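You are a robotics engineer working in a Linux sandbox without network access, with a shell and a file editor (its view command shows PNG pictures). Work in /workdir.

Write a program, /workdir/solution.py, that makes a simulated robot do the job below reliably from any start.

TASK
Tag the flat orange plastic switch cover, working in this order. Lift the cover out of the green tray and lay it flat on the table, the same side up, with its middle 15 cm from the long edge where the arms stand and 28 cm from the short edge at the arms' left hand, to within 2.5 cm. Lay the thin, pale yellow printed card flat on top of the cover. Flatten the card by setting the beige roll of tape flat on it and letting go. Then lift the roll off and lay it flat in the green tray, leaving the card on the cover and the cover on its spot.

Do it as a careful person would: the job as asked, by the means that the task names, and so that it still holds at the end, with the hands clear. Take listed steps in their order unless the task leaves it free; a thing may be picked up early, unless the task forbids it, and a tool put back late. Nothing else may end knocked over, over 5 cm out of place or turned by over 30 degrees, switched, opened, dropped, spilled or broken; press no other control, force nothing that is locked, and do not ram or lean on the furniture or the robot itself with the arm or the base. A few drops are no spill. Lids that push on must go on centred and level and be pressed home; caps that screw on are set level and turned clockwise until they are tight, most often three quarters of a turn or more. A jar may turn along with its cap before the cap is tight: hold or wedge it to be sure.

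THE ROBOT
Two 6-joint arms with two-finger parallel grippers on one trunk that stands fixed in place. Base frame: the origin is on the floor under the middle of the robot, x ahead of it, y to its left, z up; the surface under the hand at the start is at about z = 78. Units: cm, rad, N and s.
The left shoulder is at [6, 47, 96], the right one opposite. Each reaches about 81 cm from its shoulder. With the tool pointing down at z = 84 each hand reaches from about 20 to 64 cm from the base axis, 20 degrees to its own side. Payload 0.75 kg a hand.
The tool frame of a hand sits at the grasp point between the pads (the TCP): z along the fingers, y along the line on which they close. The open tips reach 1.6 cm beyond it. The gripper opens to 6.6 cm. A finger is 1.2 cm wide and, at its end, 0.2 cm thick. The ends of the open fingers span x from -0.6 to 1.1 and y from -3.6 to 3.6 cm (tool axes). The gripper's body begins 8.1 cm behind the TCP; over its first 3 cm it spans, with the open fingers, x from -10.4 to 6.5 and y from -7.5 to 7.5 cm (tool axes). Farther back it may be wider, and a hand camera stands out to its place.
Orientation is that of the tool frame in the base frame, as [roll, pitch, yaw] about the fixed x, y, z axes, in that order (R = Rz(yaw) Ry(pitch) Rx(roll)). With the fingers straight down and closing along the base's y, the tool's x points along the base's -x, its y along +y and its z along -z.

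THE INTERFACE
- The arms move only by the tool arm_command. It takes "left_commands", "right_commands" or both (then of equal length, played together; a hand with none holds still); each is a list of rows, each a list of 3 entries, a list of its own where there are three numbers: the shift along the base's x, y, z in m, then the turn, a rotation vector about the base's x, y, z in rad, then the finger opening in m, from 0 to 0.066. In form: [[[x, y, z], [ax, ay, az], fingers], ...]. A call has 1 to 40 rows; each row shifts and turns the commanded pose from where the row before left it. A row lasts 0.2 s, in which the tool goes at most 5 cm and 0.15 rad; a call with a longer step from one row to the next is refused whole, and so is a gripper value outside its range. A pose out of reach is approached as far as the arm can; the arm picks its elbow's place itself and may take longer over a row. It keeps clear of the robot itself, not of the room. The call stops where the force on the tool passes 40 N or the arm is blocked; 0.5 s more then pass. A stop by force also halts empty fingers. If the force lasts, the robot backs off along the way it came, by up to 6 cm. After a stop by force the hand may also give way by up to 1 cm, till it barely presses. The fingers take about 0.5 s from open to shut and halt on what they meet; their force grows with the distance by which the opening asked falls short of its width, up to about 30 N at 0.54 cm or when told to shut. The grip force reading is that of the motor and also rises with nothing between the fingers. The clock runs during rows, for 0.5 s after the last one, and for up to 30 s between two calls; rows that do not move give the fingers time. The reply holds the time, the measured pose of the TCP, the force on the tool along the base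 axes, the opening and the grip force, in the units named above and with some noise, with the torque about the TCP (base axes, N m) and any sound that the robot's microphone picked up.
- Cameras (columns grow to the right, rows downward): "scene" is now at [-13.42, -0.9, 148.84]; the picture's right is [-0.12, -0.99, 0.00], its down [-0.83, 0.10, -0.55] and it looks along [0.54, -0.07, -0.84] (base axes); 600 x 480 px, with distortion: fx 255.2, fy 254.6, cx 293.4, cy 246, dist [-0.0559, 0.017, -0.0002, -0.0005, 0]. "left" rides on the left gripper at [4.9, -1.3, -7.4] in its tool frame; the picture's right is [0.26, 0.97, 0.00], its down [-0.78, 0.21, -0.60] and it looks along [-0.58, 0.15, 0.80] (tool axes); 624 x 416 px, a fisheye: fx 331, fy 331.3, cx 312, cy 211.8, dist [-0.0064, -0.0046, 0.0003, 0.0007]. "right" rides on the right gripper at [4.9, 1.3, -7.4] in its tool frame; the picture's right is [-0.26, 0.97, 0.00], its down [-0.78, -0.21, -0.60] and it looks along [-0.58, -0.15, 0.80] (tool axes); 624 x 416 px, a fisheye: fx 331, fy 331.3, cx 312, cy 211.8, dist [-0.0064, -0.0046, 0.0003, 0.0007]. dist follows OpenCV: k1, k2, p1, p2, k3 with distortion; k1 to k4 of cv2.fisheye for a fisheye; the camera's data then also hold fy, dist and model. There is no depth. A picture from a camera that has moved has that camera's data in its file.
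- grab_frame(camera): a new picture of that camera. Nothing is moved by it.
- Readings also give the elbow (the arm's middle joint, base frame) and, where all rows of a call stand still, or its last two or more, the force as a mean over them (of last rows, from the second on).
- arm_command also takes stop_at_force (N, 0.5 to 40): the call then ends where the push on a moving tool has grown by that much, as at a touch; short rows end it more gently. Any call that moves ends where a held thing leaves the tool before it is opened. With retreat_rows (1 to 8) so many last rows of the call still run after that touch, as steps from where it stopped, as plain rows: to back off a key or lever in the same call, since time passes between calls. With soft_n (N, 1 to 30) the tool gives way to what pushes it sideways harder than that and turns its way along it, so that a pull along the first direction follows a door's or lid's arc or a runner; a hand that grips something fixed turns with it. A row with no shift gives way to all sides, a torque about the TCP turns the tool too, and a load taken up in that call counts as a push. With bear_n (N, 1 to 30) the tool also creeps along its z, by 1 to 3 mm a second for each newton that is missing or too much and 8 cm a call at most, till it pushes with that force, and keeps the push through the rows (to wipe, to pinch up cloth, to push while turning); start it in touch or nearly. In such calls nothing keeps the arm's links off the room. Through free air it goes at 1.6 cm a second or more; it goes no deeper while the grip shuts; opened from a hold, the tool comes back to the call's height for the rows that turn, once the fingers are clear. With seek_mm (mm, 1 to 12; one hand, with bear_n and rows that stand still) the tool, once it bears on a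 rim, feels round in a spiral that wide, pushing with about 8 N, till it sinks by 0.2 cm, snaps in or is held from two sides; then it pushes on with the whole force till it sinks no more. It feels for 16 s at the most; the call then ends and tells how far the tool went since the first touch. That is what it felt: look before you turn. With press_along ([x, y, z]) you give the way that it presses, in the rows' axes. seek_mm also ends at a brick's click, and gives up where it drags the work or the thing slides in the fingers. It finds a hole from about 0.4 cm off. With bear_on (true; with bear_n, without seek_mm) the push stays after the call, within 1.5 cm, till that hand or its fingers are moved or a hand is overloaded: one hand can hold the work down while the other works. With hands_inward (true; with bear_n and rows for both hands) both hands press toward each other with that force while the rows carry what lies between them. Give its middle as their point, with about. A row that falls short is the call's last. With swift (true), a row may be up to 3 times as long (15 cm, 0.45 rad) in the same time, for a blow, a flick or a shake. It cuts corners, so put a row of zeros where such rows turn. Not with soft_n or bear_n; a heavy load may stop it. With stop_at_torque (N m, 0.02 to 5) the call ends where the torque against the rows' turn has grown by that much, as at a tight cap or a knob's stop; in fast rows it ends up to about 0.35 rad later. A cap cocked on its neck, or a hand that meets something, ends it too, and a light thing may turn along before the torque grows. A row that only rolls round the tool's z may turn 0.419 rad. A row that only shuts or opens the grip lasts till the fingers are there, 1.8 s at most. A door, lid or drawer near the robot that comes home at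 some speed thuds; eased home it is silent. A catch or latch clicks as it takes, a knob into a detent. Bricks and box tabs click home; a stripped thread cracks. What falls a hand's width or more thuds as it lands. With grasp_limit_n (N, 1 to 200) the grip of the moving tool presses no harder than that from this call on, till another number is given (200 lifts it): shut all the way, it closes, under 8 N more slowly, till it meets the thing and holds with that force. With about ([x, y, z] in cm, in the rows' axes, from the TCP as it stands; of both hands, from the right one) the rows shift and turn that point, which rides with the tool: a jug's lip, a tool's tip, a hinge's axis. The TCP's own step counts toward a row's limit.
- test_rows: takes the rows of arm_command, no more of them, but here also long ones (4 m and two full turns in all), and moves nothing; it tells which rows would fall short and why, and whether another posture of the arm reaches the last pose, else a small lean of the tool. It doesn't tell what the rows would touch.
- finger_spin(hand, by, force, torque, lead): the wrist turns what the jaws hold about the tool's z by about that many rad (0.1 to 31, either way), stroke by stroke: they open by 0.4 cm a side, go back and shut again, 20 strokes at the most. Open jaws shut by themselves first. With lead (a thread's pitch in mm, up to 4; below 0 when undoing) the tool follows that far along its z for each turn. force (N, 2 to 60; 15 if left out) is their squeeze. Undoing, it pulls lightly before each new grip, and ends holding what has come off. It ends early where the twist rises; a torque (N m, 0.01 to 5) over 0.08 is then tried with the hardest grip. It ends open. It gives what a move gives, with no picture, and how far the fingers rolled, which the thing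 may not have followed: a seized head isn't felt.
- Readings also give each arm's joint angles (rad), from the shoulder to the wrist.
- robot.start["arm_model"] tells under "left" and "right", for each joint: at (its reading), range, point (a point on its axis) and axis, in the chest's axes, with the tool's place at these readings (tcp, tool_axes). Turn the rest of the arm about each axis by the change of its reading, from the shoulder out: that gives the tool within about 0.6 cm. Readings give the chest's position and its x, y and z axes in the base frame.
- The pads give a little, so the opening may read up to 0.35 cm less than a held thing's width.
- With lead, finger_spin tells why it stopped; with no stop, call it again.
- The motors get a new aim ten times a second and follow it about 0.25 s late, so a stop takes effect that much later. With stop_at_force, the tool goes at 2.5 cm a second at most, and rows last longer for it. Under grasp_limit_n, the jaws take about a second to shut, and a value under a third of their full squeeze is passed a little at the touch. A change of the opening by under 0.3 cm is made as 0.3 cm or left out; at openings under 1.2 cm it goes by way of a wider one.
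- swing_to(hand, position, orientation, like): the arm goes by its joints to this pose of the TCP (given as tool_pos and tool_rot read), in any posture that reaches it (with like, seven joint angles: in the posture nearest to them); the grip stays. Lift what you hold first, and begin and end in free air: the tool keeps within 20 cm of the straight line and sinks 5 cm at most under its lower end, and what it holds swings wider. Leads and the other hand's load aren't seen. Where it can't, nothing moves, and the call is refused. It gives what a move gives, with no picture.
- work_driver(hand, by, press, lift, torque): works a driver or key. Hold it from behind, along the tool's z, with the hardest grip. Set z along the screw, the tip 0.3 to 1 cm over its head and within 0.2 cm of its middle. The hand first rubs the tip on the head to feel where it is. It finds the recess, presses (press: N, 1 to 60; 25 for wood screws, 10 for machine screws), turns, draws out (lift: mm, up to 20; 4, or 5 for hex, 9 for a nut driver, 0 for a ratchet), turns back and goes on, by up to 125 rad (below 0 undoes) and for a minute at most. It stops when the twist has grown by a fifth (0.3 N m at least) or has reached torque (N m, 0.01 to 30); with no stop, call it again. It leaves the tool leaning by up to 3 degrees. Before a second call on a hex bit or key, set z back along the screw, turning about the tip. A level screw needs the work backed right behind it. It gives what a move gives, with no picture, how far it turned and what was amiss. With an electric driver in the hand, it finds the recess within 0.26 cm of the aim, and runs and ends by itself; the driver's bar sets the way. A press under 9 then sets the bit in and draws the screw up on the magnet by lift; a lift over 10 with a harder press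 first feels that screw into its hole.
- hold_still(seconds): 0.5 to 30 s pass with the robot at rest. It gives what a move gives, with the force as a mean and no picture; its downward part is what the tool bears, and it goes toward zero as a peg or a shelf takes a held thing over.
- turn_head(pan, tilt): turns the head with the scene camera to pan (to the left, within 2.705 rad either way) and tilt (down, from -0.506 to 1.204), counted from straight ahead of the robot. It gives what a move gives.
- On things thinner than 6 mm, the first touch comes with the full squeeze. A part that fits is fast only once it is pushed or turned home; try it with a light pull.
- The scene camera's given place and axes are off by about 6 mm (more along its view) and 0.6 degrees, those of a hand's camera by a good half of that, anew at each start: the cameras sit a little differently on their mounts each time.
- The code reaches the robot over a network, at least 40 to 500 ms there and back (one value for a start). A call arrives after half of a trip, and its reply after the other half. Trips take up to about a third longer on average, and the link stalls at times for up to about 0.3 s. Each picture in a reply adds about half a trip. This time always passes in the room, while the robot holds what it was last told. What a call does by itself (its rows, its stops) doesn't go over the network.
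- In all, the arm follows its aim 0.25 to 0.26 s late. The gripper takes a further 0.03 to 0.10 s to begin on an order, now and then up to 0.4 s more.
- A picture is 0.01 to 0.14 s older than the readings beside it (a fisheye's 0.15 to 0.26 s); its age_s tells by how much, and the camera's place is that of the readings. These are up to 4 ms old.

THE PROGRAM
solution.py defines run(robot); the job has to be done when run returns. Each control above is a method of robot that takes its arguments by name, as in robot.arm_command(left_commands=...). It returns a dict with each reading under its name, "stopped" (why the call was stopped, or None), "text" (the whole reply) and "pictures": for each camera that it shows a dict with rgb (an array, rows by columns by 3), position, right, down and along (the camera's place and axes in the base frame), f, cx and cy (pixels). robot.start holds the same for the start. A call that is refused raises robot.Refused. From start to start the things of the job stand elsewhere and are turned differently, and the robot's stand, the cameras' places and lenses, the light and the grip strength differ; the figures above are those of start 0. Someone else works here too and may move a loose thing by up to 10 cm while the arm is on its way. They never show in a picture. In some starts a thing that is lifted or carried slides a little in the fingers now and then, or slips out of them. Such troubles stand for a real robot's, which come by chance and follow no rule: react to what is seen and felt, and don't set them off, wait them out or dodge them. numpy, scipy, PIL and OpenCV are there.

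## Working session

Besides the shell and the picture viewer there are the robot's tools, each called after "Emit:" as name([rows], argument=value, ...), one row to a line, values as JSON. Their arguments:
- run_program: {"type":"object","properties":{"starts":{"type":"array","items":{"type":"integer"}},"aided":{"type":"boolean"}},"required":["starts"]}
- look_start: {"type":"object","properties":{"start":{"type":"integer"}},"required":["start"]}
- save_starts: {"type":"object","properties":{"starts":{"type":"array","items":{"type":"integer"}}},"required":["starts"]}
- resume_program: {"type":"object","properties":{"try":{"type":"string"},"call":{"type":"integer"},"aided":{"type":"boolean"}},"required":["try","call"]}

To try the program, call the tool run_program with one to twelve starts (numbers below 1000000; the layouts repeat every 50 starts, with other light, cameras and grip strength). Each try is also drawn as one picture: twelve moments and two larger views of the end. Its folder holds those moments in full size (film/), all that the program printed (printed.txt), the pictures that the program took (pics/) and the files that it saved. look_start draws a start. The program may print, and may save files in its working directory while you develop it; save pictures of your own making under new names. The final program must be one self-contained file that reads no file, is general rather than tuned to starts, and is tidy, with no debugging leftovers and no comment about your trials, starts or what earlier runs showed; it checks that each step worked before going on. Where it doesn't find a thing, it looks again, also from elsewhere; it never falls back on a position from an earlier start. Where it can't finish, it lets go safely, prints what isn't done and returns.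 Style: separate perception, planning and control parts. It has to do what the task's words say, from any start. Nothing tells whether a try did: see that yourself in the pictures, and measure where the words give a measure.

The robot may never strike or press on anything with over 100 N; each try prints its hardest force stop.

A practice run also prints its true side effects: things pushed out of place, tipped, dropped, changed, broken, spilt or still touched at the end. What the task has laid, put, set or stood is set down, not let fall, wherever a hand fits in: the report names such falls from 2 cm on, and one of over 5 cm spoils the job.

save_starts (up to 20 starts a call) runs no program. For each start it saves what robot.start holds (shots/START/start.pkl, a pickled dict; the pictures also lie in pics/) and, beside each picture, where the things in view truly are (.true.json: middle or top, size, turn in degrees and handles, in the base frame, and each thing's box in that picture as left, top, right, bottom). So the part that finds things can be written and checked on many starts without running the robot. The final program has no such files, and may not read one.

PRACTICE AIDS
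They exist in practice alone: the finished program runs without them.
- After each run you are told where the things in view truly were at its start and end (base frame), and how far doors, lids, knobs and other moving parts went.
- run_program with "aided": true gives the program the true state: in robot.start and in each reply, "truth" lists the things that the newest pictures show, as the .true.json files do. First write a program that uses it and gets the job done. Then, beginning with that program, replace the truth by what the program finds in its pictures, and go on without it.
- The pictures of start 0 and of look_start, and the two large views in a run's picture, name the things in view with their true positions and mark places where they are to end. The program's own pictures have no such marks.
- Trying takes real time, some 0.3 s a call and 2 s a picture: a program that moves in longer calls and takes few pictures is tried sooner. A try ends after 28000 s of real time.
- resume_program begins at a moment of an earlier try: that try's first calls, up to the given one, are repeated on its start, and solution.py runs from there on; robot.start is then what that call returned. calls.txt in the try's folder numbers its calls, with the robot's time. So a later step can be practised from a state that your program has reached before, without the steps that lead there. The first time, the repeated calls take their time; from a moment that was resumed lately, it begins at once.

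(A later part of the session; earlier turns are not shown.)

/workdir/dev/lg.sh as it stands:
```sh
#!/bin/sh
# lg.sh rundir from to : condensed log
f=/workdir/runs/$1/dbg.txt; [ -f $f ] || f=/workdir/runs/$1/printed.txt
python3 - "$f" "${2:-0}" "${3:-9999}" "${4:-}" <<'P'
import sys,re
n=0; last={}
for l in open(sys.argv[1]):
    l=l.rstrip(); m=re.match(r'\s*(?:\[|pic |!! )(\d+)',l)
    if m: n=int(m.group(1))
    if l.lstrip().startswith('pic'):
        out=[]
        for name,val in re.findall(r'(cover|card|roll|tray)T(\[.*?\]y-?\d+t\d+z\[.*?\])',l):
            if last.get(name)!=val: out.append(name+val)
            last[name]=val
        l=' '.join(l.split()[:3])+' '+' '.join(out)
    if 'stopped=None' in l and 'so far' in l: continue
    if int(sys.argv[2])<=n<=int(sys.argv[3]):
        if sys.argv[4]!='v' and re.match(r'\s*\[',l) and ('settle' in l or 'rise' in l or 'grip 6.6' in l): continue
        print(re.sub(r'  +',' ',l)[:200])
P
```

```bash
cd /workdir; python3 dev/chk.py '043*'; dev/lg.sh 043_start157 48 175 | grep -v -E 'PINCH|DRAG|inspect card rel \[|pick err|rise' | cut -c1-175 | head -110
```

```text
043_start129 C!CKCKRT. roll-card[-0.2  0.4  2.4] t0 card-cover[-0.2 -0.1  0.9] t0 az-20 dip27-38 r11.0
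043_start150 CKKRT. roll-card[ 0.2 -2.5  2.4] t0 card-cover[-1.8  1.4  0.9] t0 az-12 dip27-38 r7.8
043_start151 CKKRT. roll-card[0.  0.2 2.4] t0 card-cover[ 0.2 -0.1  0.9] t0 az-10 dip22-38 r12.5
043_start152 CKKR!RT. roll-card[0.3 0.3 2.4] t0 card-cover[-0.4 -0.5  0.9] t0 az2 dip22-32 r12.7
043_start153 CKKRT. roll-card[ 0.4 -0.4  2.4] t0 card-cover[0.2 0.3 0.9] t0 az-2 dip22-32 r13.4
043_start154 CK!KKRT. roll-card[ 0.3 -0.4  2.4] t0 card-cover[-0.5  0.3  0.9] t0 az-18 dip22-32 r13.3
043_start155 CKKR!RT. roll-card[ 0.5 -0.1  2.4] t0 card-cover[ 0.3 -0.3  0.9] t0 az-12 dip22-32 r12.0
043_start156 CKKRT. roll-card[0.  0.2 2.4] t0 card-cover[-0.5 -0.5  0.9] t0 az0 dip22-32 r12.6
043_start157 CKK!KR!R!xbRT. roll-card[-0.3 -0.4  2.4] t0 card-cover[ 0.9 -0.2  0.9] t0 az-12 dip27-38 r9.9
043_start158 CKKRT!x!xTT. roll-card[-0.3 -0.4  2.4] t0 card-cover[0.9 0.5 0.9] t0 az12 dip22-38 r12.2
043_start174 CKKR!RT. roll-card[-0.1 -0.2  2.4] t0 card-cover[ 0.3 -0.3  0.9] t0 az0 dip27-38 r9.8
043_start175 CCKKR!RTT. roll-card[0.4 0.1 2.4] t0 card-cover[-0.5 -0.6  0.9] t0 az7 dip22-32 r11.7
pic 48 scene card[63.7, 21.5, 78.0]y-119t0z[78.0, 78.0]
SURVEY corner [29.5 25.96 78. ]y0 tray[ 15.07 -51.72 0. ]y-0 cover[ 15.52 -27.85 0. ]y89 card[33.83 -3.46 0. ]y60 roll[ 15.89 -10.79 0. ]y-3
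STEP move_card
 [52 t81] l at[49.75 32.04 86.37] w6.55 swing_to err[-1.82 -0.06 1.32][0.9 1.5 3.1] q [ 0.09 0.54 2.33 -0.65 -1.18 1.74]
pic 53 left 
pic 54 scene 
pic 56 left 
 [61 t91] l at[63.74 32.07 79.91] w1.40 take_card err[ 0. -0.03 0.01][-0.2 0.2 0.1]
 [62 t93] l at[63.78 32.07 79.93] w0.00 grip 0.0 13.6
LAY az5 dip27-38 r8.0 card[45.14 -1.83 79.8 ]y108 cover[45.14 -1.83 78. ]y89 cost4.8
 [63 t100] l at[41.49 -2.39 91.08] w0.00 carry_card err[ 0.56 0.31 -0.31][ 2.6 -0.5 -0.2]
pic 64 scene 
Setback: the card has stayed on the table
 [65 t103] l at[41.26 -2.31 83.17] w0.00 let_go err[-0.23 0.08 0.09][ 0. -0.1 0.2]
 [66 t104] l at[41.28 -2.35 83.06] w2.50 grip 2.5 0.0
pic 71 scene 
SURVEY corner [29.5 25.96 78. ]y0 tray[ 15.07 -51.72 0. ]y-0 cover[ 15.52 -27.85 0. ]y-91 card[33.83 -3.46 0. ]y60 roll[ 15.88 -10.79 0. ]y-2
STEP move_card
 [73 t121] l at[51.67 33.17 85.11] w6.55 swing_to err[-1.05 0.03 0.06][0.1 1.5 1.3] q [-0.07 0.67 2.08 -1.15 -1.24 1.96]
pic 74 left 
pic 75 scene 
pic 77 left 
 [81 t130] l at[65.67 30.42 80.3 ] w1.40 take_card err[0.1 0. 0. ][-0. 0.1 0.3]
 [82 t131] l at[65.69 30.42 80.27] w0.00 grip 0.0 17.9
LAY az-15 dip27-38 r10.3 card[44.94 -1.78 79.8 ]y103 cover[45.14 -1.83 78. ]y-91 cost5.0
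 [83 t138] l at[41.13 -0.91 91.47] w0.00 carry_card err[0.44 0.24 0.08][ 2.5 -0.9 -0.2]
pic 84 scene card[44.2, -6.2, 88.9]y-79t34z[85.0, 92.7]
 inspect card rel None nofit
pic 85 left card[44.2, -6.2, 88.9]y-79t34z[85.1, 92.7]
LAY az-12 dip27-38 r9.9 card[46.84 -1.79 79.8 ]y105 cover[46.84 -1.79 78. ]y-91 cost5.1
 [86 t140] l at[42.88 2.17 87.32] w0.00 lay_card err[-0.11 -0.46 0.56][-1. -0.3 -0.5]
 [88 t144] l at[42.24 3.16 81.66] w0.95 lay_card err[-0.08 0.38 -0.18][0.4 0.5 0.4]
 [89 t146] l at[43.96 2.55 82.16] w6.58 lay_card err[ 0.06 0.12 -0.17][-0.1 -0.1 0.2]
 [90 t148] l at[41.32 3.39 82.08] w6.58 lay_card err[ 0.29 0.2 -0.08][0.3 0.2 0.4]
 [91 t150] l at[39.34 3.69 88.19] w6.58 lay_card err[-0.02 -0.11 0.11][ 0.2 -0.3 0.1]
pic 94 scene cover[45.4, -2.6, 78.9]y88t0z[78.0, 79.8] card[46.9, -2.7, 79.8]y-74t0z[79.8, 79.9]
SURVEY corner [29.5 25.96 78. ]y0 tray[ 15.07 -51.72 0. ]y0 cover[ 15.8 -27.44 0. ]y-92 card[ 16.93 -27.66 1.8 ]y-74 roll[ 15.88 -10.79 0. ]y-3
STEP flatten_card
LEG roll left tilt20lo [45.43 15.23 78. ]y-17 -> [45.98 -1.53 79.8 ]y-15
 [98 t164] l at[40.36 17.08 89.35] w6.58 swing_to err[ 0.44 0.13 -1.99][ 1.5 2.4 -0.1] q [ 0.78 0.28 1.8 -0.21 0.81 0.6 ]
pic 99 left 
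pic 100 scene 
 inspect roll rel [-0.04 0. -0. ][ 0. -0. 0.] vis0.50 m1.00 odd0.0
pic 105 left 
 [107 t176] l at[47.74 19.33 81.05] w2.00 grip 0.0 21.1
 !! 108 arm_command stopped=stopped in row 5 (left hand): the held thing left the tool; the commanded pose is now the measured one [('stopped in row 5 (left hand)', 'the held 
Setback: the left arm was stopped: stopped in row 5 (left hand): the held thing left the tool; the commanded pose is now the measured one
 [109 t180] l at[47.93 19.25 85.94] w2.50 grip 2.5 0.1
pic 113 scene roll[46.0, 14.9, 80.4]y36t0z[78.0, 82.8]
SURVEY corner [29.23 25.95 78. ]y0 tray[ 15.22 -51.75 0. ]y-0 cover[ 16. -27.47 0. ]y-92 card[ 17.13 -27.7 1.8 ]y-74 roll[ 16.26 -10.19 0. ]y5
STEP flatten_card
LEG roll left tilt20lo [45.56 15.87 78. ]y-85 -> [45.98 -1.52 79.8 ]y-90
 [115 t191] l at[44.84 21.8 90.43] w6.60 swing_to err[-0.21 0.19 -0.91][-0.1 1.3 0.1] q [ 0.44 0.35 1.67 0.37 0.99 -1.22]
pic 116 left 
pic 117 scene 
 inspect roll rel [ 0.01 -0. 0. ][ 0. -0. -0.] vis1.00 m1.00 odd0.0
pic 120 left 
 [122 t201] l at[41.7 14.49 80.78] w1.80 grip 0.0 20.9
 [123 t202] l at[41.7 14.4 84.82] w1.52 carry err[ 0. -0.09 -0.26][ 0. 0.8 -0.3]
pic 124 left roll[45.4, 14.4, 80.7]y28t3z[78.0, 83.5]
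 inspect roll rel [ 0.49 -0.45 -3.64][-0.8 -3.4 -0. ] vis0.66 m0.84 odd0.8
 [125 t207] l at[42.03 14.17 88.81] w1.52 carry err[ 0.33 -0.23 0.15][-0.4 -0.4 -0. ]
pic 126 left roll[45.9, 14.1, 84.7]y28t3z[81.9, 87.4]
 inspect roll rel [ 0.01 0.01 -0.07][0.3 0.3 0. ] vis0.66 m0.88 odd0.1
 !! 127 arm_command stopped=stopped in row 8 (left hand): the held thing left the tool; the commanded pose is now the measured one [('stopped in row 8 (left hand)', 'the held 
Setback: the left arm was stopped: stopped in row 8 (left hand): the held thing left the tool; the commanded pose is now the measured one
 [128 t214] l at[42.6 3.16 90.26] w2.50 grip 2.5 0.1
pic 132 scene cover[45.1, -4.9, 78.9]y98t0z[78.0, 79.8] card[47.4, -5.9, 79.9]y-61t3z[79.5, 80.2] roll[45.4, 2.9, 81.6]y26t14z[77.5, 85.8]
SURVEY corner [29.5 25.96 78. ]y0 tray[ 15.07 -51.72 0. ]y0 cover[ 15.23 -29.73 0. ]y-81 card[ 17.54 -31.1 1.8 ]y-61 roll[ 14.86 -22.33 1.8 ]y-8
STEP clear_roll
LEG roll left tilt20lo [44.45 3.69 79.8 ]y-53 -> [63.53 19.1 78. ]y-60
LEG roll left tilt10lo [44.45 3.69 79.8 ]y7 -> [57.53 19.08 78. ]y15
LEG roll left tilt28lo [44.45 3.69 79.8 ]y7 -> [63.56 12.1 78. ]y0
LEG roll left tilt10lo [44.45 3.69 79.8 ]y-38 -> [36.53 18.99 78. ]y-45
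LEG roll left tilt42lo [44.45 3.69 79.8 ]y7 -> [63.59 5.1 78. ]y-15
LEG roll left tilt20lo [44.45 3.69 79.8 ]y-53 -> [57.56 12.08 78. ]y-60
LEG roll None
LEG roll left tilt10lo [44.45 3.69 79.8 ]y-68 -> [36.56 11.99 78. ]y-60
LEG roll left tilt20lo [44.45 3.69 79.8 ]y-53 -> [63.53 19.1 78. ]y-60
 [134 t242] l at[41.08 8.48 91.88] w6.58 swing_to err[ 0.09 0.17 -1.26][0.5 1.1 0.2] q [ 0.82 0.41 1.51 0.05 0.9 -0.13]
pic 135 left 
 locate roll exp [44.45 3.69 79.8 ]y-53 -> None nofit
pic 136 scene 
 inspect roll rel [ 0.07 -0.15 -0. ][-0. -0. 0.] vis0.72 m0.79 odd0.0
LEG roll left tilt20lo [44.75 2.51 79.49]y22t15.7 -> [63.53 19.1 78. ]y15
 [138 t250] l at[40.03 4.19 93. ] w6.58 swing_to err[-0.12 0.18 -0.19][ 2.3 -0.4 0.2] q [ 0.96 0.55 1.24 -0.19 1.13 1.44]
pic 139 left 
pic 140 scene 
 inspect roll rel [ 0.27 0.04 -0. ][-0. -0. 0.] vis0.57 m0.87 odd0.0
pic 146 left 
 [148 t264] l at[43.8 8.27 81.13] w2.10 grip 0.0 21.1
 [149 t266] l at[43.66 8.46 84.61] w2.10 carry err[-0.14 0.19 -0.77][ 0.7 0.6 -0.4]
pic 150 left card[47.3, -5.9, 79.8]y-60t0z[79.8, 79.9] roll[44.8, 3.4, 85.0]y22t13z[81.1, 88.9]
 inspect roll rel [0.17 0.28 0.24][-0.7 -3.2 -0. ] vis0.45 m0.77 odd0.4
 [151 t271] l at[52.43 15.25 84.88] w2.05 carry err[-0.08 -0.11 0.2 ][-0.7 0.1 -0. ]
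pic 152 left roll[53.7, 10.2, 84.9]y22t8z[81.6, 88.2]
 inspect roll rel [ 0.2 -0.06 0.05][-0.2 -1.6 -0. ] vis0.43 m0.73 odd0.2
 [153 t277] l at[61.28 22.08 84.28] w2.05 carry err[ 0.04 -0.17 -0.36][-0.4 0.6 -0.3]
pic 154 left roll[62.4, 17.1, 83.9]y19t4z[81.1, 86.6]
 inspect roll rel [ 0.01 0.01 -0.01][ 0.2 -0.2 0. ] vis0.45 m0.93 odd0.0
 [155 t281] l at[62.66 23.47 84.6 ] w2.05 carry err[-0.04 0.05 -0.03][-0.1 0.1 -0. ]
pic 156 left roll[63.8, 18.5, 84.1]y19t4z[81.2, 87.0]
 inspect roll rel [-0.01 -0.02 0. ][-0. -0. 0.] vis0.44 m0.91 odd0.0
pic 157 scene roll[63.9, 18.5, 84.2]y19t5z[81.2, 87.1]
 inspect roll rel [-0.32 0.54 -0. ][ 0. -0. 0.] vis0.49 m1.00 odd0.0
 [160 t290] l at[63.63 23. 81.19] w2.05 touch_down F [4.14, -2.31, 6.04]
 [161 t291] l at[63.59 23.1 80.59] w4.45 grip 4.4 0.0
 [162 t293] l at[61.98 22.68 87.14] w4.45 put err[ 0.21 0.1 -0.19][ 0.3 -0. -0. ]
pic 165 scene roll[65.0, 17.9, 80.4]y17t0z[78.0, 82.8]
SURVEY corner [29.5 25.96 78. ]y0 tray[ 15.07 -51.71 0. ]y0 cover[ 15.56 -29.92 0. ]y-83 card[ 17.31 -30.88 1.8 ]y-59 roll[34.94 -7.06 0. ]y-3
```

```bash
cd /workdir && ls && ls src dev && wc -l src/* && ls -d runs/* 2>/dev/null | tail -20
```

```text
dev
pics
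runs
shots
solution.py
src
start0
dev:
L.py
R.py
base0.py
base1.py
build.sh
calls.py
chk.py
e1.py
e2.py
e3.py
e4.py
e5.py
e6.py
ed.py
fr.py
hooks.py
kin0.py
lay.sh
lg.sh
lib0.py
lint.py
mont.py
mp.py
rel.py
sc.py
sim.py
summ.py
sv.py
sv2.py
t1.py
t10.py
t11.py
t12.py
t13.py
t14.py
t15.py
t16.py
t17.py
t18.py
t19.py
t2.py
t20.py
t21.py
t22.py
t23.py
t24.py
t25.py
t26.py
t27.py
t28.py
t3.py
t4.py
t5.py
t6.py
t7.py
t8.py
t9.py
xarm.py
zoom.py

src:
00_head.py
10_view.py
20_kin.py
25_plan.py
27_card.py
30_arm.py
40_job.py
   230 src/00_head.py
   519 src/10_view.py
    74 src/20_kin.py
   250 src/25_plan.py
   355 src/27_card.py
   204 src/30_arm.py
   480 src/40_job.py
  2112 total
runs/040_start124
runs/040_start125
runs/040_start126
runs/040_start127
runs/040_start128
runs/040_start163
runs/041_start125
runs/042_start125
runs/043_start129
runs/043_start150
runs/043_start151
runs/043_start152
runs/043_start153
runs/043_start154
runs/043_start155
runs/043_start156
runs/043_start157
runs/043_start158
runs/043_start174
runs/043_start175
```

```bash
cd /workdir && cat src/40_job* 
```

```text
HEAD_POSES = ((0.05, 0.95), (0.3, 0.85), (-0.2, 1.05), (0.15, 1.15))    # pan and tilt for a survey, tried in turn
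UNSEEN = Scene(Pose.flat(30.0, 40.0, TABLE_Z), {})  # before the first survey: a table top to keep the hands above
CLEARANCE = {COVER: 2.5, CARD: 2.0, ROLL: 3.8}      # kept around a carried thing, which may slide in the fingers
USUAL_DISAGREEMENT = {WRIST_DOWN: 3.3, WRIST_UP: 5.5}               # between the head's camera and a hand's, at most
HEAD_RANGE_ERROR = 2.5                              # at the table's far side
STEPS = ("lay the cover on its spot", "lay the card flat on the cover", "flatten the card with the roll",
         "lay the roll in the tray")
MOST_ACTIONS = 30
MOST_FAILURES_IN_A_ROW = 8


@dataclass
class Load:
    """A held thing and its pose in the tool frame."""
    shape: Shape
    pose: Pose
    source: tuple = None    # for the card: the hand's readings where it was taken, open and shut

    @property
    def points(self):
        return self.pose.place(self.shape.skeleton)


class Handler:
    """Looks at the things and handles them. Each action begins from a fresh survey and is judged by the next one."""

    def __init__(self, robot):
        self.robot = robot
        self.arms = {side: Arm(robot, side) for side in ("left", "right")}
        self.planners = [arm.planner for arm in self.arms.values()]
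        self.surveyed = None    # the scene as the head saw it last
        self.scene = UNSEEN     # the same, corrected by what the hands see
        self.arm = None         # the arm that is down at the table
        self.load = None
        self.dropped = set()    # things that were last let go in another way than by setting them down

    @property
    def disagreement(self):
        """By how much the working hand sees the scene shifted against the head."""
        return self.scene.corner.position - self.surveyed.corner.position

    def around(self, **choice):
        return Surroundings(self.scene, **choice)

    # Looking

    def park(self, but=None):
        for arm in self.arms.values():
            if arm is not but:
                arm.park(self.around())
        self.arm = but

    def survey(self):
        """Takes the arms out of the way and looks at the table from the head."""
        self.park()
        for pan, tilt in HEAD_POSES:
            self.robot.turn_head(pan=pan, tilt=tilt)
            scene = read_scene(self.robot.grab_frame(camera="scene")["pictures"]["scene"], self.surveyed)
            if scene is not None:
                self.surveyed = self.scene = scene
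                return scene
        raise Setback("not all things were found on the table")

    def glance(self):
        """A picture from the head, with the working hand marked as hidden."""
        view = View(self.robot.grab_frame(camera="scene")["pictures"]["scene"])
        hide_room(view, self.surveyed.corner)
        hide_walls(view, self.surveyed.poses[TRAY])
        tool = self.arm.pose.shifted(-self.disagreement)
        for part in (*HAND_PARTS, *(finger_corners(self.arm.width, side, back=-6.0) for side in (-1, 1))):
            view.hide(silhouette(view, tool.place(part)))
        return view

    def displacement(self, shape):
        """How far the head sees a thing from where it was surveyed; None if it can't see the thing well."""
        view, pose = self.glance(), self.surveyed.poses[shape]
        if self.load is not None:
            view.hide(silhouette(view, self.arm.pose.place(self.load.points) - self.disagreement), margin=1)
        seen = inspect(view, shape, pose, FROM_HEAD, visible=0.5) if pose.tilt < LEANING_TILT else None
        return seen and flat_distance(seen.position, pose.position)

    def check_unmoved(self, shape):
        """Checks that a thing lies where it was surveyed: from the head or, if that can't see it, from the hand."""
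        displacement, limit = self.displacement(shape), 1.2
        if displacement is None:
            displacement, limit = np.linalg.norm(self.disagreement), USUAL_DISAGREEMENT[self.arm.wrist]
        if displacement > limit:
            raise Setback(f"the {shape.name} has been moved")

    def hand_view(self, shape):
        """A picture from the working hand, with what may stand before a thing marked as hidden."""
        arm, scene = self.arm, self.scene
        view = arm.view(self.load and 1.05 * self.load.points)
        if scene.support(shape, scene.poses[shape].position)[0] is TRAY:
            hide_walls(view, arm.apparent(scene.poses[TRAY]))
        if shape is COVER and scene.overlaps(CARD, COVER):
            view.hide(silhouette(view, arm.apparent(scene.poses[CARD]).place(1.2 * CARD.corners)))
        if shape is CARD and scene.apart(ROLL, CARD) < 12.0:
            view.hide(silhouette(view, arm.apparent(scene.poses[ROLL]).place(1.2 * ROLL.corners)))
        return view

    def look(self, shape, doubt):
        """Sees a thing from the hand. A small shift is the cameras' disagreement and moves the whole scene with it."""
        arm, before = self.arm, self.scene.poses[shape]
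        support, floor = self.scene.support(shape, before.position)
        sight = self.hand_view(shape), arm.reading, arm.planner.bias, shape, doubt
        ways = [lambda: locate_level(*sight, at_height(before.levelled(), floor)),
                lambda: locate_leaning(*sight, before, floor if support is TRAY else TABLE_Z)]
        first, second = ways if before.tilt < LEANING_TILT else ways[::-1]
        found = first() or second()
        if found is None:
            raise Setback(f"the {arm.side} hand doesn't see the {shape.name} where it was")
        pose, arm.planner.bias = found
        shift = (pose.position - before.position) * LEVEL
        self.scene = self.scene.shifted(shift if pose.tilt < 0.01 else 0.0).with_pose(shape, pose)

    def approach(self, side, pose, shape, wrist=WRIST_DOWN):
        """Brings an open hand to a pose and has a first look at a thing from there."""
        arm = self.arms[side]
        self.park(but=arm)
        arm.grip(FULL_OPENING)
        arm.planner.shunned.append(pose.axes)
        arm.swing_to(pose, self.around(), wrist)
        self.look(shape, FIRST_LOOK if wrist == WRIST_DOWN else FIRST_LOOK_WRIST_UP)
        self.check_unmoved(shape)
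        return arm

    # The cover and the roll

    def holds(self):
        shape = self.load.shape
        thickness = {COVER: COVER.width, ROLL: (ROLL.width - ROLL.hollow.width) / 2, CARD: 0.0}[shape]
        return self.arm.opening == 0.0 and thickness - 0.7 < self.arm.width < min(thickness + 1.5, FULL_OPENING - 0.15)

    def check_hold(self):
        if not self.holds():
            raise Setback(f"the {self.load.shape.name} isn't in the {self.arm.side} hand")

    def pick(self, shape, grip):
        """Takes the thing that the hand has just looked at."""
        arm = self.arm

        def grasp(back=0.0):
            tool = self.scene.poses[shape] @ grip
            return tool.shifted(-back * tool.axes[:, 2])

        above = (shape.height - grip.place([0.0, 0.0, TIP])[2] + 1.0) / -grip.axes[2, 2]
        arm.glide(grasp(above + 3.0), openings=[grip_opening(shape)])
        for _ in range(4):
            arm.settle(grasp(above), across=0.1)
            self.look(shape, LATER_LOOK)
            if abs(grasp().local(arm.pose.position)[1]) < (0.13 if shape is COVER else 0.4):
                break
        arm.glide(grasp(), speed=1.0)
        if np.linalg.norm(arm.pose.position - grasp().position) > 0.35:
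            arm.glide(grasp(), speed=1.0)
        if arm.pose.position[2] - grasp().position[2] > 0.7:
            raise Setback(f"the fingers didn't get down around the {shape.name}")
        arm.grip(0.0)
        held = arm.pose.inverse() @ self.scene.poses[shape]
        self.load = Load(shape, held.shifted([0.0, (grip.inverse().position - held.position)[1], 0.0]))
        self.check_hold()
        self.dropped.add(shape)

    def carry(self, goal):
        """Carries the load in stages to above a tool pose (a function), looking whether it has slid in the fingers."""
        arm, load = self.arm, self.load
        for _ in range(14):
            around = self.around(without=[load.shape], close=[COVER, CARD])
            path = arm.planner.carry(arm.pose, goal(), load.points, around, CLEARANCE[load.shape])
            if path is None:
                break
            stage = path[:1] if path[0].position[2] - arm.pose.position[2] > 1.1 else path[:7]
            arm.glide(*stage)
            self.check_hold()
            seen = inspect(arm.view(), load.shape, arm.reading @ load.pose, IN_HAND, arm.reading.place([0.0, 0.0, TIP]))
            load.pose = load.pose if seen is None else arm.reading.inverse() @ seen
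            if len(stage) == len(path):
                return
        raise Setback(f"no way was found to carry the {load.shape.name}")

    def put(self, place, grip):
        """Carries the load to a place in the surveyed scene, corrects that by what the head sees, and sets it down."""
        arm, load, shape = self.arm, self.load, self.load.shape

        def goal():
            around = self.around(without=[shape], close=[COVER, CARD])
            return landing(arm.planner, around, shape, load.pose, grip, place.shifted(self.disagreement))

        self.carry(goal)
        believed = arm.pose @ load.pose
        seen = inspect(self.glance(), shape, believed.shifted(-self.disagreement), FROM_HEAD)
        if seen is not None and flat_distance(seen.position, believed.position) < 4.0:
            self.scene = self.surveyed.shifted((believed.position - seen.position) * LEVEL)
        if self.surveyed.support(shape, place.position)[0] is COVER and (self.displacement(CARD) or 0.0) > 3.5:
            raise SupportGone("the card has been moved off the cover")
        arm.settle(goal().raised(1.2), tolerance=0.5, across=0.5)
        arm.touch_down()
        self.check_hold()
        self.scene = self.scene.with_pose(shape, place.shifted(self.disagreement))
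        arm.grip(grip_opening(shape))
        self.load = None
        self.dropped.discard(shape)
        arm.glide(arm.pose.shifted(-7.0 * arm.pose.axes[:, 2]), speed=1.2)

    def bring(self, shape, position, yaw=None):
        """Brings a thing to a position, or to where the other arm can take it on."""
        for _ in range(2):      # a thing that turns out to lean needs another plan
            leg = plan_transfer(self.planners, self.scene, shape, position, yaw)
            if leg is None:
                raise Blocked(f"no way was found to move the {shape.name}")
            self.scene = self.scene.with_pose(shape, leg.pick)
            self.approach(leg.side, viewpoint(leg.pick.axes @ leg.grip.axes, self.scene.top(shape)), shape)
            if abs(self.scene.poses[shape].tilt - leg.pick.tilt) < 0.1:
                break
        self.pick(shape, leg.grip)
        try:
            self.put(leg.place, leg.grip)
        except SupportGone:
            self.put(Pose(self.surveyed.poses[shape].position, leg.pick.axes).levelled(), leg.grip)
            raise

    def clear_roll(self):
        position = plan_clearing(self.planners, self.scene)
        if position is None:
            raise Setback("no free place was found for the roll")
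        self.bring(ROLL, position)

    def flatten_card(self):
        self.bring(ROLL, (self.scene.top(COVER) + self.scene.poses[CARD].position) / 2)

    def stow_roll(self):
        self.bring(ROLL, self.scene.poses[TRAY].place([0.0, 0.0, TRAY.floor]))

    def lay_cover(self):
        """Brings the cover to its spot. Where no hand fits around it, slides it, or the card out of its way."""
        scene = self.scene
        try:
            self.bring(COVER, scene.spot, scene.poses[CARD].yaw + 0.8)
        except Blocked:
            if scene.lies_on(COVER) is TRAY and scene.apart(COVER, TRAY) > 1.0:
                self.slide(COVER, plan_centring)
            elif plan_cover_shift(self.planners, scene).cost < np.inf:
                self.slide(COVER, plan_cover_shift)
                self.dropped.discard(COVER)
            elif min(flat_distance(scene.poses[CARD].position, scene.spot), scene.apart(CARD, COVER)) < 15.0:
                self.slide(CARD, plan_drag)
            else:
                raise

    # Sliding and pushing

    def approach_stroke(self, shape, choice):
        """Has a first look at a thing for a planned stroke."""
        if choice.cost == np.inf:
            raise Blocked(f"no way was found to get at the {shape.name}")
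        return self.approach(choice.then.side, viewpoint(choice.then.axes, self.scene.top(shape)), shape)

    def slide(self, shape, plan):
        """Presses on a thing and slides it as a plan (a function of the planners and the scene) has it."""
        for _ in range(2):      # the hand's look may show that the stroke won't do
            choice = plan(self.planners, self.scene)
            arm, stroke = self.approach_stroke(shape, choice), choice.then
            if slide_cost(arm.planner, self.scene, shape, stroke) < np.inf:
                break
        arm.glide(stroke.start(self.scene, shape).raised(4.5), openings=[0.0])
        arm.glide(stroke.start(self.scene, shape).raised(1.5))
        arm.touch_down()
        pose = self.scene.poses[shape]
        if overlap(self.hand_view(shape), shape, arm.apparent(pose)) < 0.7:
            raise Setback(f"the {shape.name} isn't under the {arm.side} hand's fingers")
        arm.rub(stroke.shift)
        view = self.hand_view(shape)
        stayed, followed = (overlap(view, shape, arm.apparent(pose.shifted(shift))) for shift in (0.0, stroke.shift))
        if stayed > followed + 0.15:
            raise Setback(f"the {shape.name} hasn't followed the {arm.side} hand's fingers")
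        arm.rise(6.0)

    def withdraw_cover(self):
        self.slide(COVER, plan_withdrawal)

    def shift_stack(self):
        self.slide(CARD, plan_stack_shift)

    def nudge_card(self):
        """Pushes the card by its edge toward the middle of the cover."""
        choice = plan_nudge(self.planners, self.scene)
        arm = self.approach_stroke(CARD, choice)
        stroke = nudge(arm.planner, self.scene, choice.then.axes).then
        if stroke is None or self.scene.lies_on(CARD) is not COVER:
            raise Setback("the card can't be pushed where it lies")
        start = stroke.start(self.scene, CARD)
        arm.glide(start.raised(4.5), openings=[0.0])
        arm.settle(start.raised(1.5))
        arm.glide(start, speed=1.0)
        arm.settle(start.shifted(stroke.shift), tolerance=0.4, across=0.4, speed=0.4)
        arm.glide(arm.pose.shifted(-1.5 * unit(stroke.shift)).raised(0.5), speed=0.8)
        arm.glide(arm.pose.shifted(-6.0 * arm.pose.axes[:, 2]))

    # The card

    def take_card(self, pinch):
        """Takes the overhanging card by its faces, in a grip that gives."""
        azimuth, planned = azimuth_of(pinch.opened), pinch.grip
        high = card_viewpoint(self.planners[0], self.scene, backed_off(pinch.opened, 5.0, 5.0), 4.0)
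        arm = self.approach("left", high, CARD, WRIST_UP)

        def replanned():
            choice = cheapest(choice.plus(2.0 * flat_distance(choice.then.grip.position, planned.position))
                              for choice in pinch_choices(arm.planner, self.scene, [azimuth], [pinch.dip]))
            if choice.then is None or self.scene.poses[CARD].tilt > 0.01:
                raise Setback("no way was found to take the card")
            return choice.then

        low = card_viewpoint(arm.planner, self.scene, backed_off(replanned().opened, 3.5), 1.5)
        arm.settle(low, tolerance=0.5, across=0.5)
        self.look(CARD, SECOND_LOOK_WRIST_UP)
        pinch = replanned()
        arm.settle(backed_off(pinch.opened, 2.5), tolerance=0.4, across=0.4)
        arm.settle(pinch.opened, tolerance=0.3, speed=1.0)
        held = pinch.grip.inverse().shifted(arm.pose.local(pinch.opened.position) * [1.0, 0.0, 1.0])
        lift = pinch.shut.position - pinch.opened.position
        self.load = Load(CARD, held, (arm.reading, arm.reading.shifted(lift)))
        arm.glide(arm.pose.shifted(lift), openings=[1.4])
        arm.grip(0.0, SOFT_GRIP)

    def forget_hand_sight(self):
        """Goes back to the scene as the head saw it, since a hand's errors are others at another place."""
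        self.arm.planner.bias = NO_BIAS
        self.scene = self.surveyed

    def carry_card(self, goal):
        arm, around = self.arm, self.around(without=[CARD])
        path = arm.planner.carry(arm.pose, goal, self.load.points, around, CLEARANCE[CARD], WRIST_UP)
        if path is None:
            raise Setback("no way was found to carry the card")
        arm.glide(*path)

    def return_card(self):
        """Puts the held card back on the table's edge, where the lower finger gets out from under it."""
        arm, (opened, shut) = self.arm, self.load.source
        self.forget_hand_sight()
        if flat_distance(arm.pose.position, shut.position) > 1.0:
            self.carry_card(shut.raised(2.0))
            arm.settle(shut.raised(1.0), speed=1.0)
        arm.glide(opened, openings=[FULL_OPENING], speed=0.5)
        self.load = None

    def lay_card(self):
        """Carries the card over the cover, rests its far end there, lowers its near end and lets go."""
        arm, grip = self.arm, self.load.pose.inverse()

        def planned(*azimuths):
            choice = plan_laying(arm.planner, self.scene, grip, *azimuths)
            if choice.then is None:
                raise Setback("no way was found to lay the card")
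            return choice.then

        self.forget_hand_sight()
        laying = planned()
        self.carry_card(laying.viewpoint())
        if inspect(self.glance(), CARD, self.surveyed.poses[CARD], FROM_HEAD_IN_PLACE, visible=0.7) is not None:
            self.load.source = None
            raise Setback("the card has stayed on the table")
        self.look(COVER, FIRST_LOOK_WRIST_UP)
        laying = planned(laying.azimuth + np.radians(np.arange(-7.5, 8.0, 2.5)))
        arm.glide(laying.tool(laying.touch + 2.5))
        arm.settle(laying.tool(laying.touch + 0.3), speed=1.0)
        arm.glide(*map(laying.tool, np.linspace(laying.touch, CARD_RELEASE, 5)), speed=0.4)
        self.load = None
        arm.glide(laying.tool(0.0, FULL_OPENING), openings=[FULL_OPENING], speed=0.4)
        arm.glide(backed_off(arm.pose, 3.0), speed=0.8)
        self.scene = self.scene.with_pose(CARD, laying.card)
        arm.glide(backed_off(arm.pose, 2.0, 6.0))

    def move_card(self):
        """Takes the card and lays it on the cover if it stands out far enough; else slides it toward the edge."""
        pinch, drag = plan_pinch(self.planners[0], self.scene), plan_drag(self.planners, self.scene)
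        if pinch.cost < drag.cost + 1.0:
            self.take_card(pinch.then)
            self.lay_card()
            return
        if drag.cost == np.inf:     # the head may overrate a far card's distance, so the hand's look has to decide
            self.scene = self.scene.shifted(-HEAD_RANGE_ERROR * self.scene.corner.axes[:, 0])
        self.slide(CARD, plan_drag)

    def let_go(self):
        """After a setback: sets down whatever is still held, opens the hand and takes it up."""
        arm = self.arm
        if arm is None:
            return
        if self.load is not None and self.load.source is not None:
            with suppress(Setback):
                self.return_card()
        if self.load is not None and self.holds():
            shape = self.load.shape
            points = np.array([[0.0, 0.0, TIP]]) if shape is CARD else self.load.points
            arm.glide(arm.pose.raised(-arm.planner.descent(arm.pose, points, self.around(without=[shape]))), speed=1.0)
            if shape is not CARD:
                arm.touch_down()
        if self.load is not None:
            arm.grip(min(FULL_OPENING, arm.width + 2.5))
        self.load = None
        if arm.wrist == WRIST_UP:
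            arm.settle(arm.pose.shifted(-4.0 * arm.pose.axes[:, 2]), tolerance=1.0, across=1.0, speed=1.0)
        arm.rise(8.0)


class Job:
    """Decides from each survey what has to be done next."""

    def __init__(self, robot):
        self.handler = Handler(robot)
        self.flattened = False
        self.room_made = 0      # how often the roll has been moved to make room
        self.undone = STEPS

    def next_action(self, scene):
        """Notes which steps aren't done and gives the action that serves the first of them; None when all is done."""
        handler = self.handler
        off_spot = flat_distance(scene.spot, scene.poses[COVER].position)
        laid = scene.overlaps(CARD, COVER)
        weighted = scene.overlaps(ROLL, CARD) or scene.overlaps(ROLL, COVER)
        flat = scene.lies_on(CARD) is COVER and scene.apart(CARD, COVER) < (2.2 if self.flattened or weighted else 1.5)
        if flat and scene.lies_on(ROLL) is COVER and scene.apart(ROLL, CARD) < 2.2 and ROLL not in handler.dropped:
            self.flattened = True
        elif not laid:
            self.flattened = False
        off_walls = -TRAY.hollow.side_distance(scene.poses[TRAY].local(scene.poses[ROLL].position))
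        stowed = scene.lies_on(ROLL) is TRAY and off_walls > ROLL.width / 2 - 0.3 and ROLL not in handler.dropped
        self.undone = [step for step, done in zip(STEPS, (off_spot < 2.5, flat, self.flattened, stowed)) if not done]

        if weighted and not flat:
            return handler.clear_roll
        if not laid:
            return handler.lay_cover if off_spot > 1.3 or COVER in handler.dropped else handler.move_card
        if not flat:
            return handler.nudge_card if scene.lies_on(CARD) is COVER else handler.withdraw_cover
        if off_spot > 1.8 and not weighted:
            return handler.shift_stack
        if not self.flattened:
            return handler.flatten_card
        return None if stowed else handler.stow_roll

    def advance(self):
        """Surveys the table and carries out one action. Tells whether the job is done."""
        action = self.next_action(self.handler.survey())
        if action is None:
            return True
        try:
            action()
        except Blocked:
            if self.room_made == 2 or self.handler.survey().lies_on(ROLL) is not TABLE:
                raise
            self.handler.clear_roll()
            self.room_made += 1
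        for planner in self.handler.planners:
            planner.shunned.clear()
        return False


def run(robot):
    job = Job(robot)
    failures = 0
    for _ in range(MOST_ACTIONS):
        try:
            if job.advance():
                print("Done.")
                return
            failures = 0
        except Exception as trouble:        # whatever has gone wrong, nothing may stay in a hand
            print(f"{type(trouble).__name__}: {trouble}")
            failures += 1
            with suppress(Setback, robot.Refused):
                job.handler.let_go()
            if failures == MOST_FAILURES_IN_A_ROW:
                break
    with suppress(Setback, robot.Refused):
        job.handler.park()
    print("Not done: " + ("; ".join(job.undone) or "a last check of the table") + ".")
```

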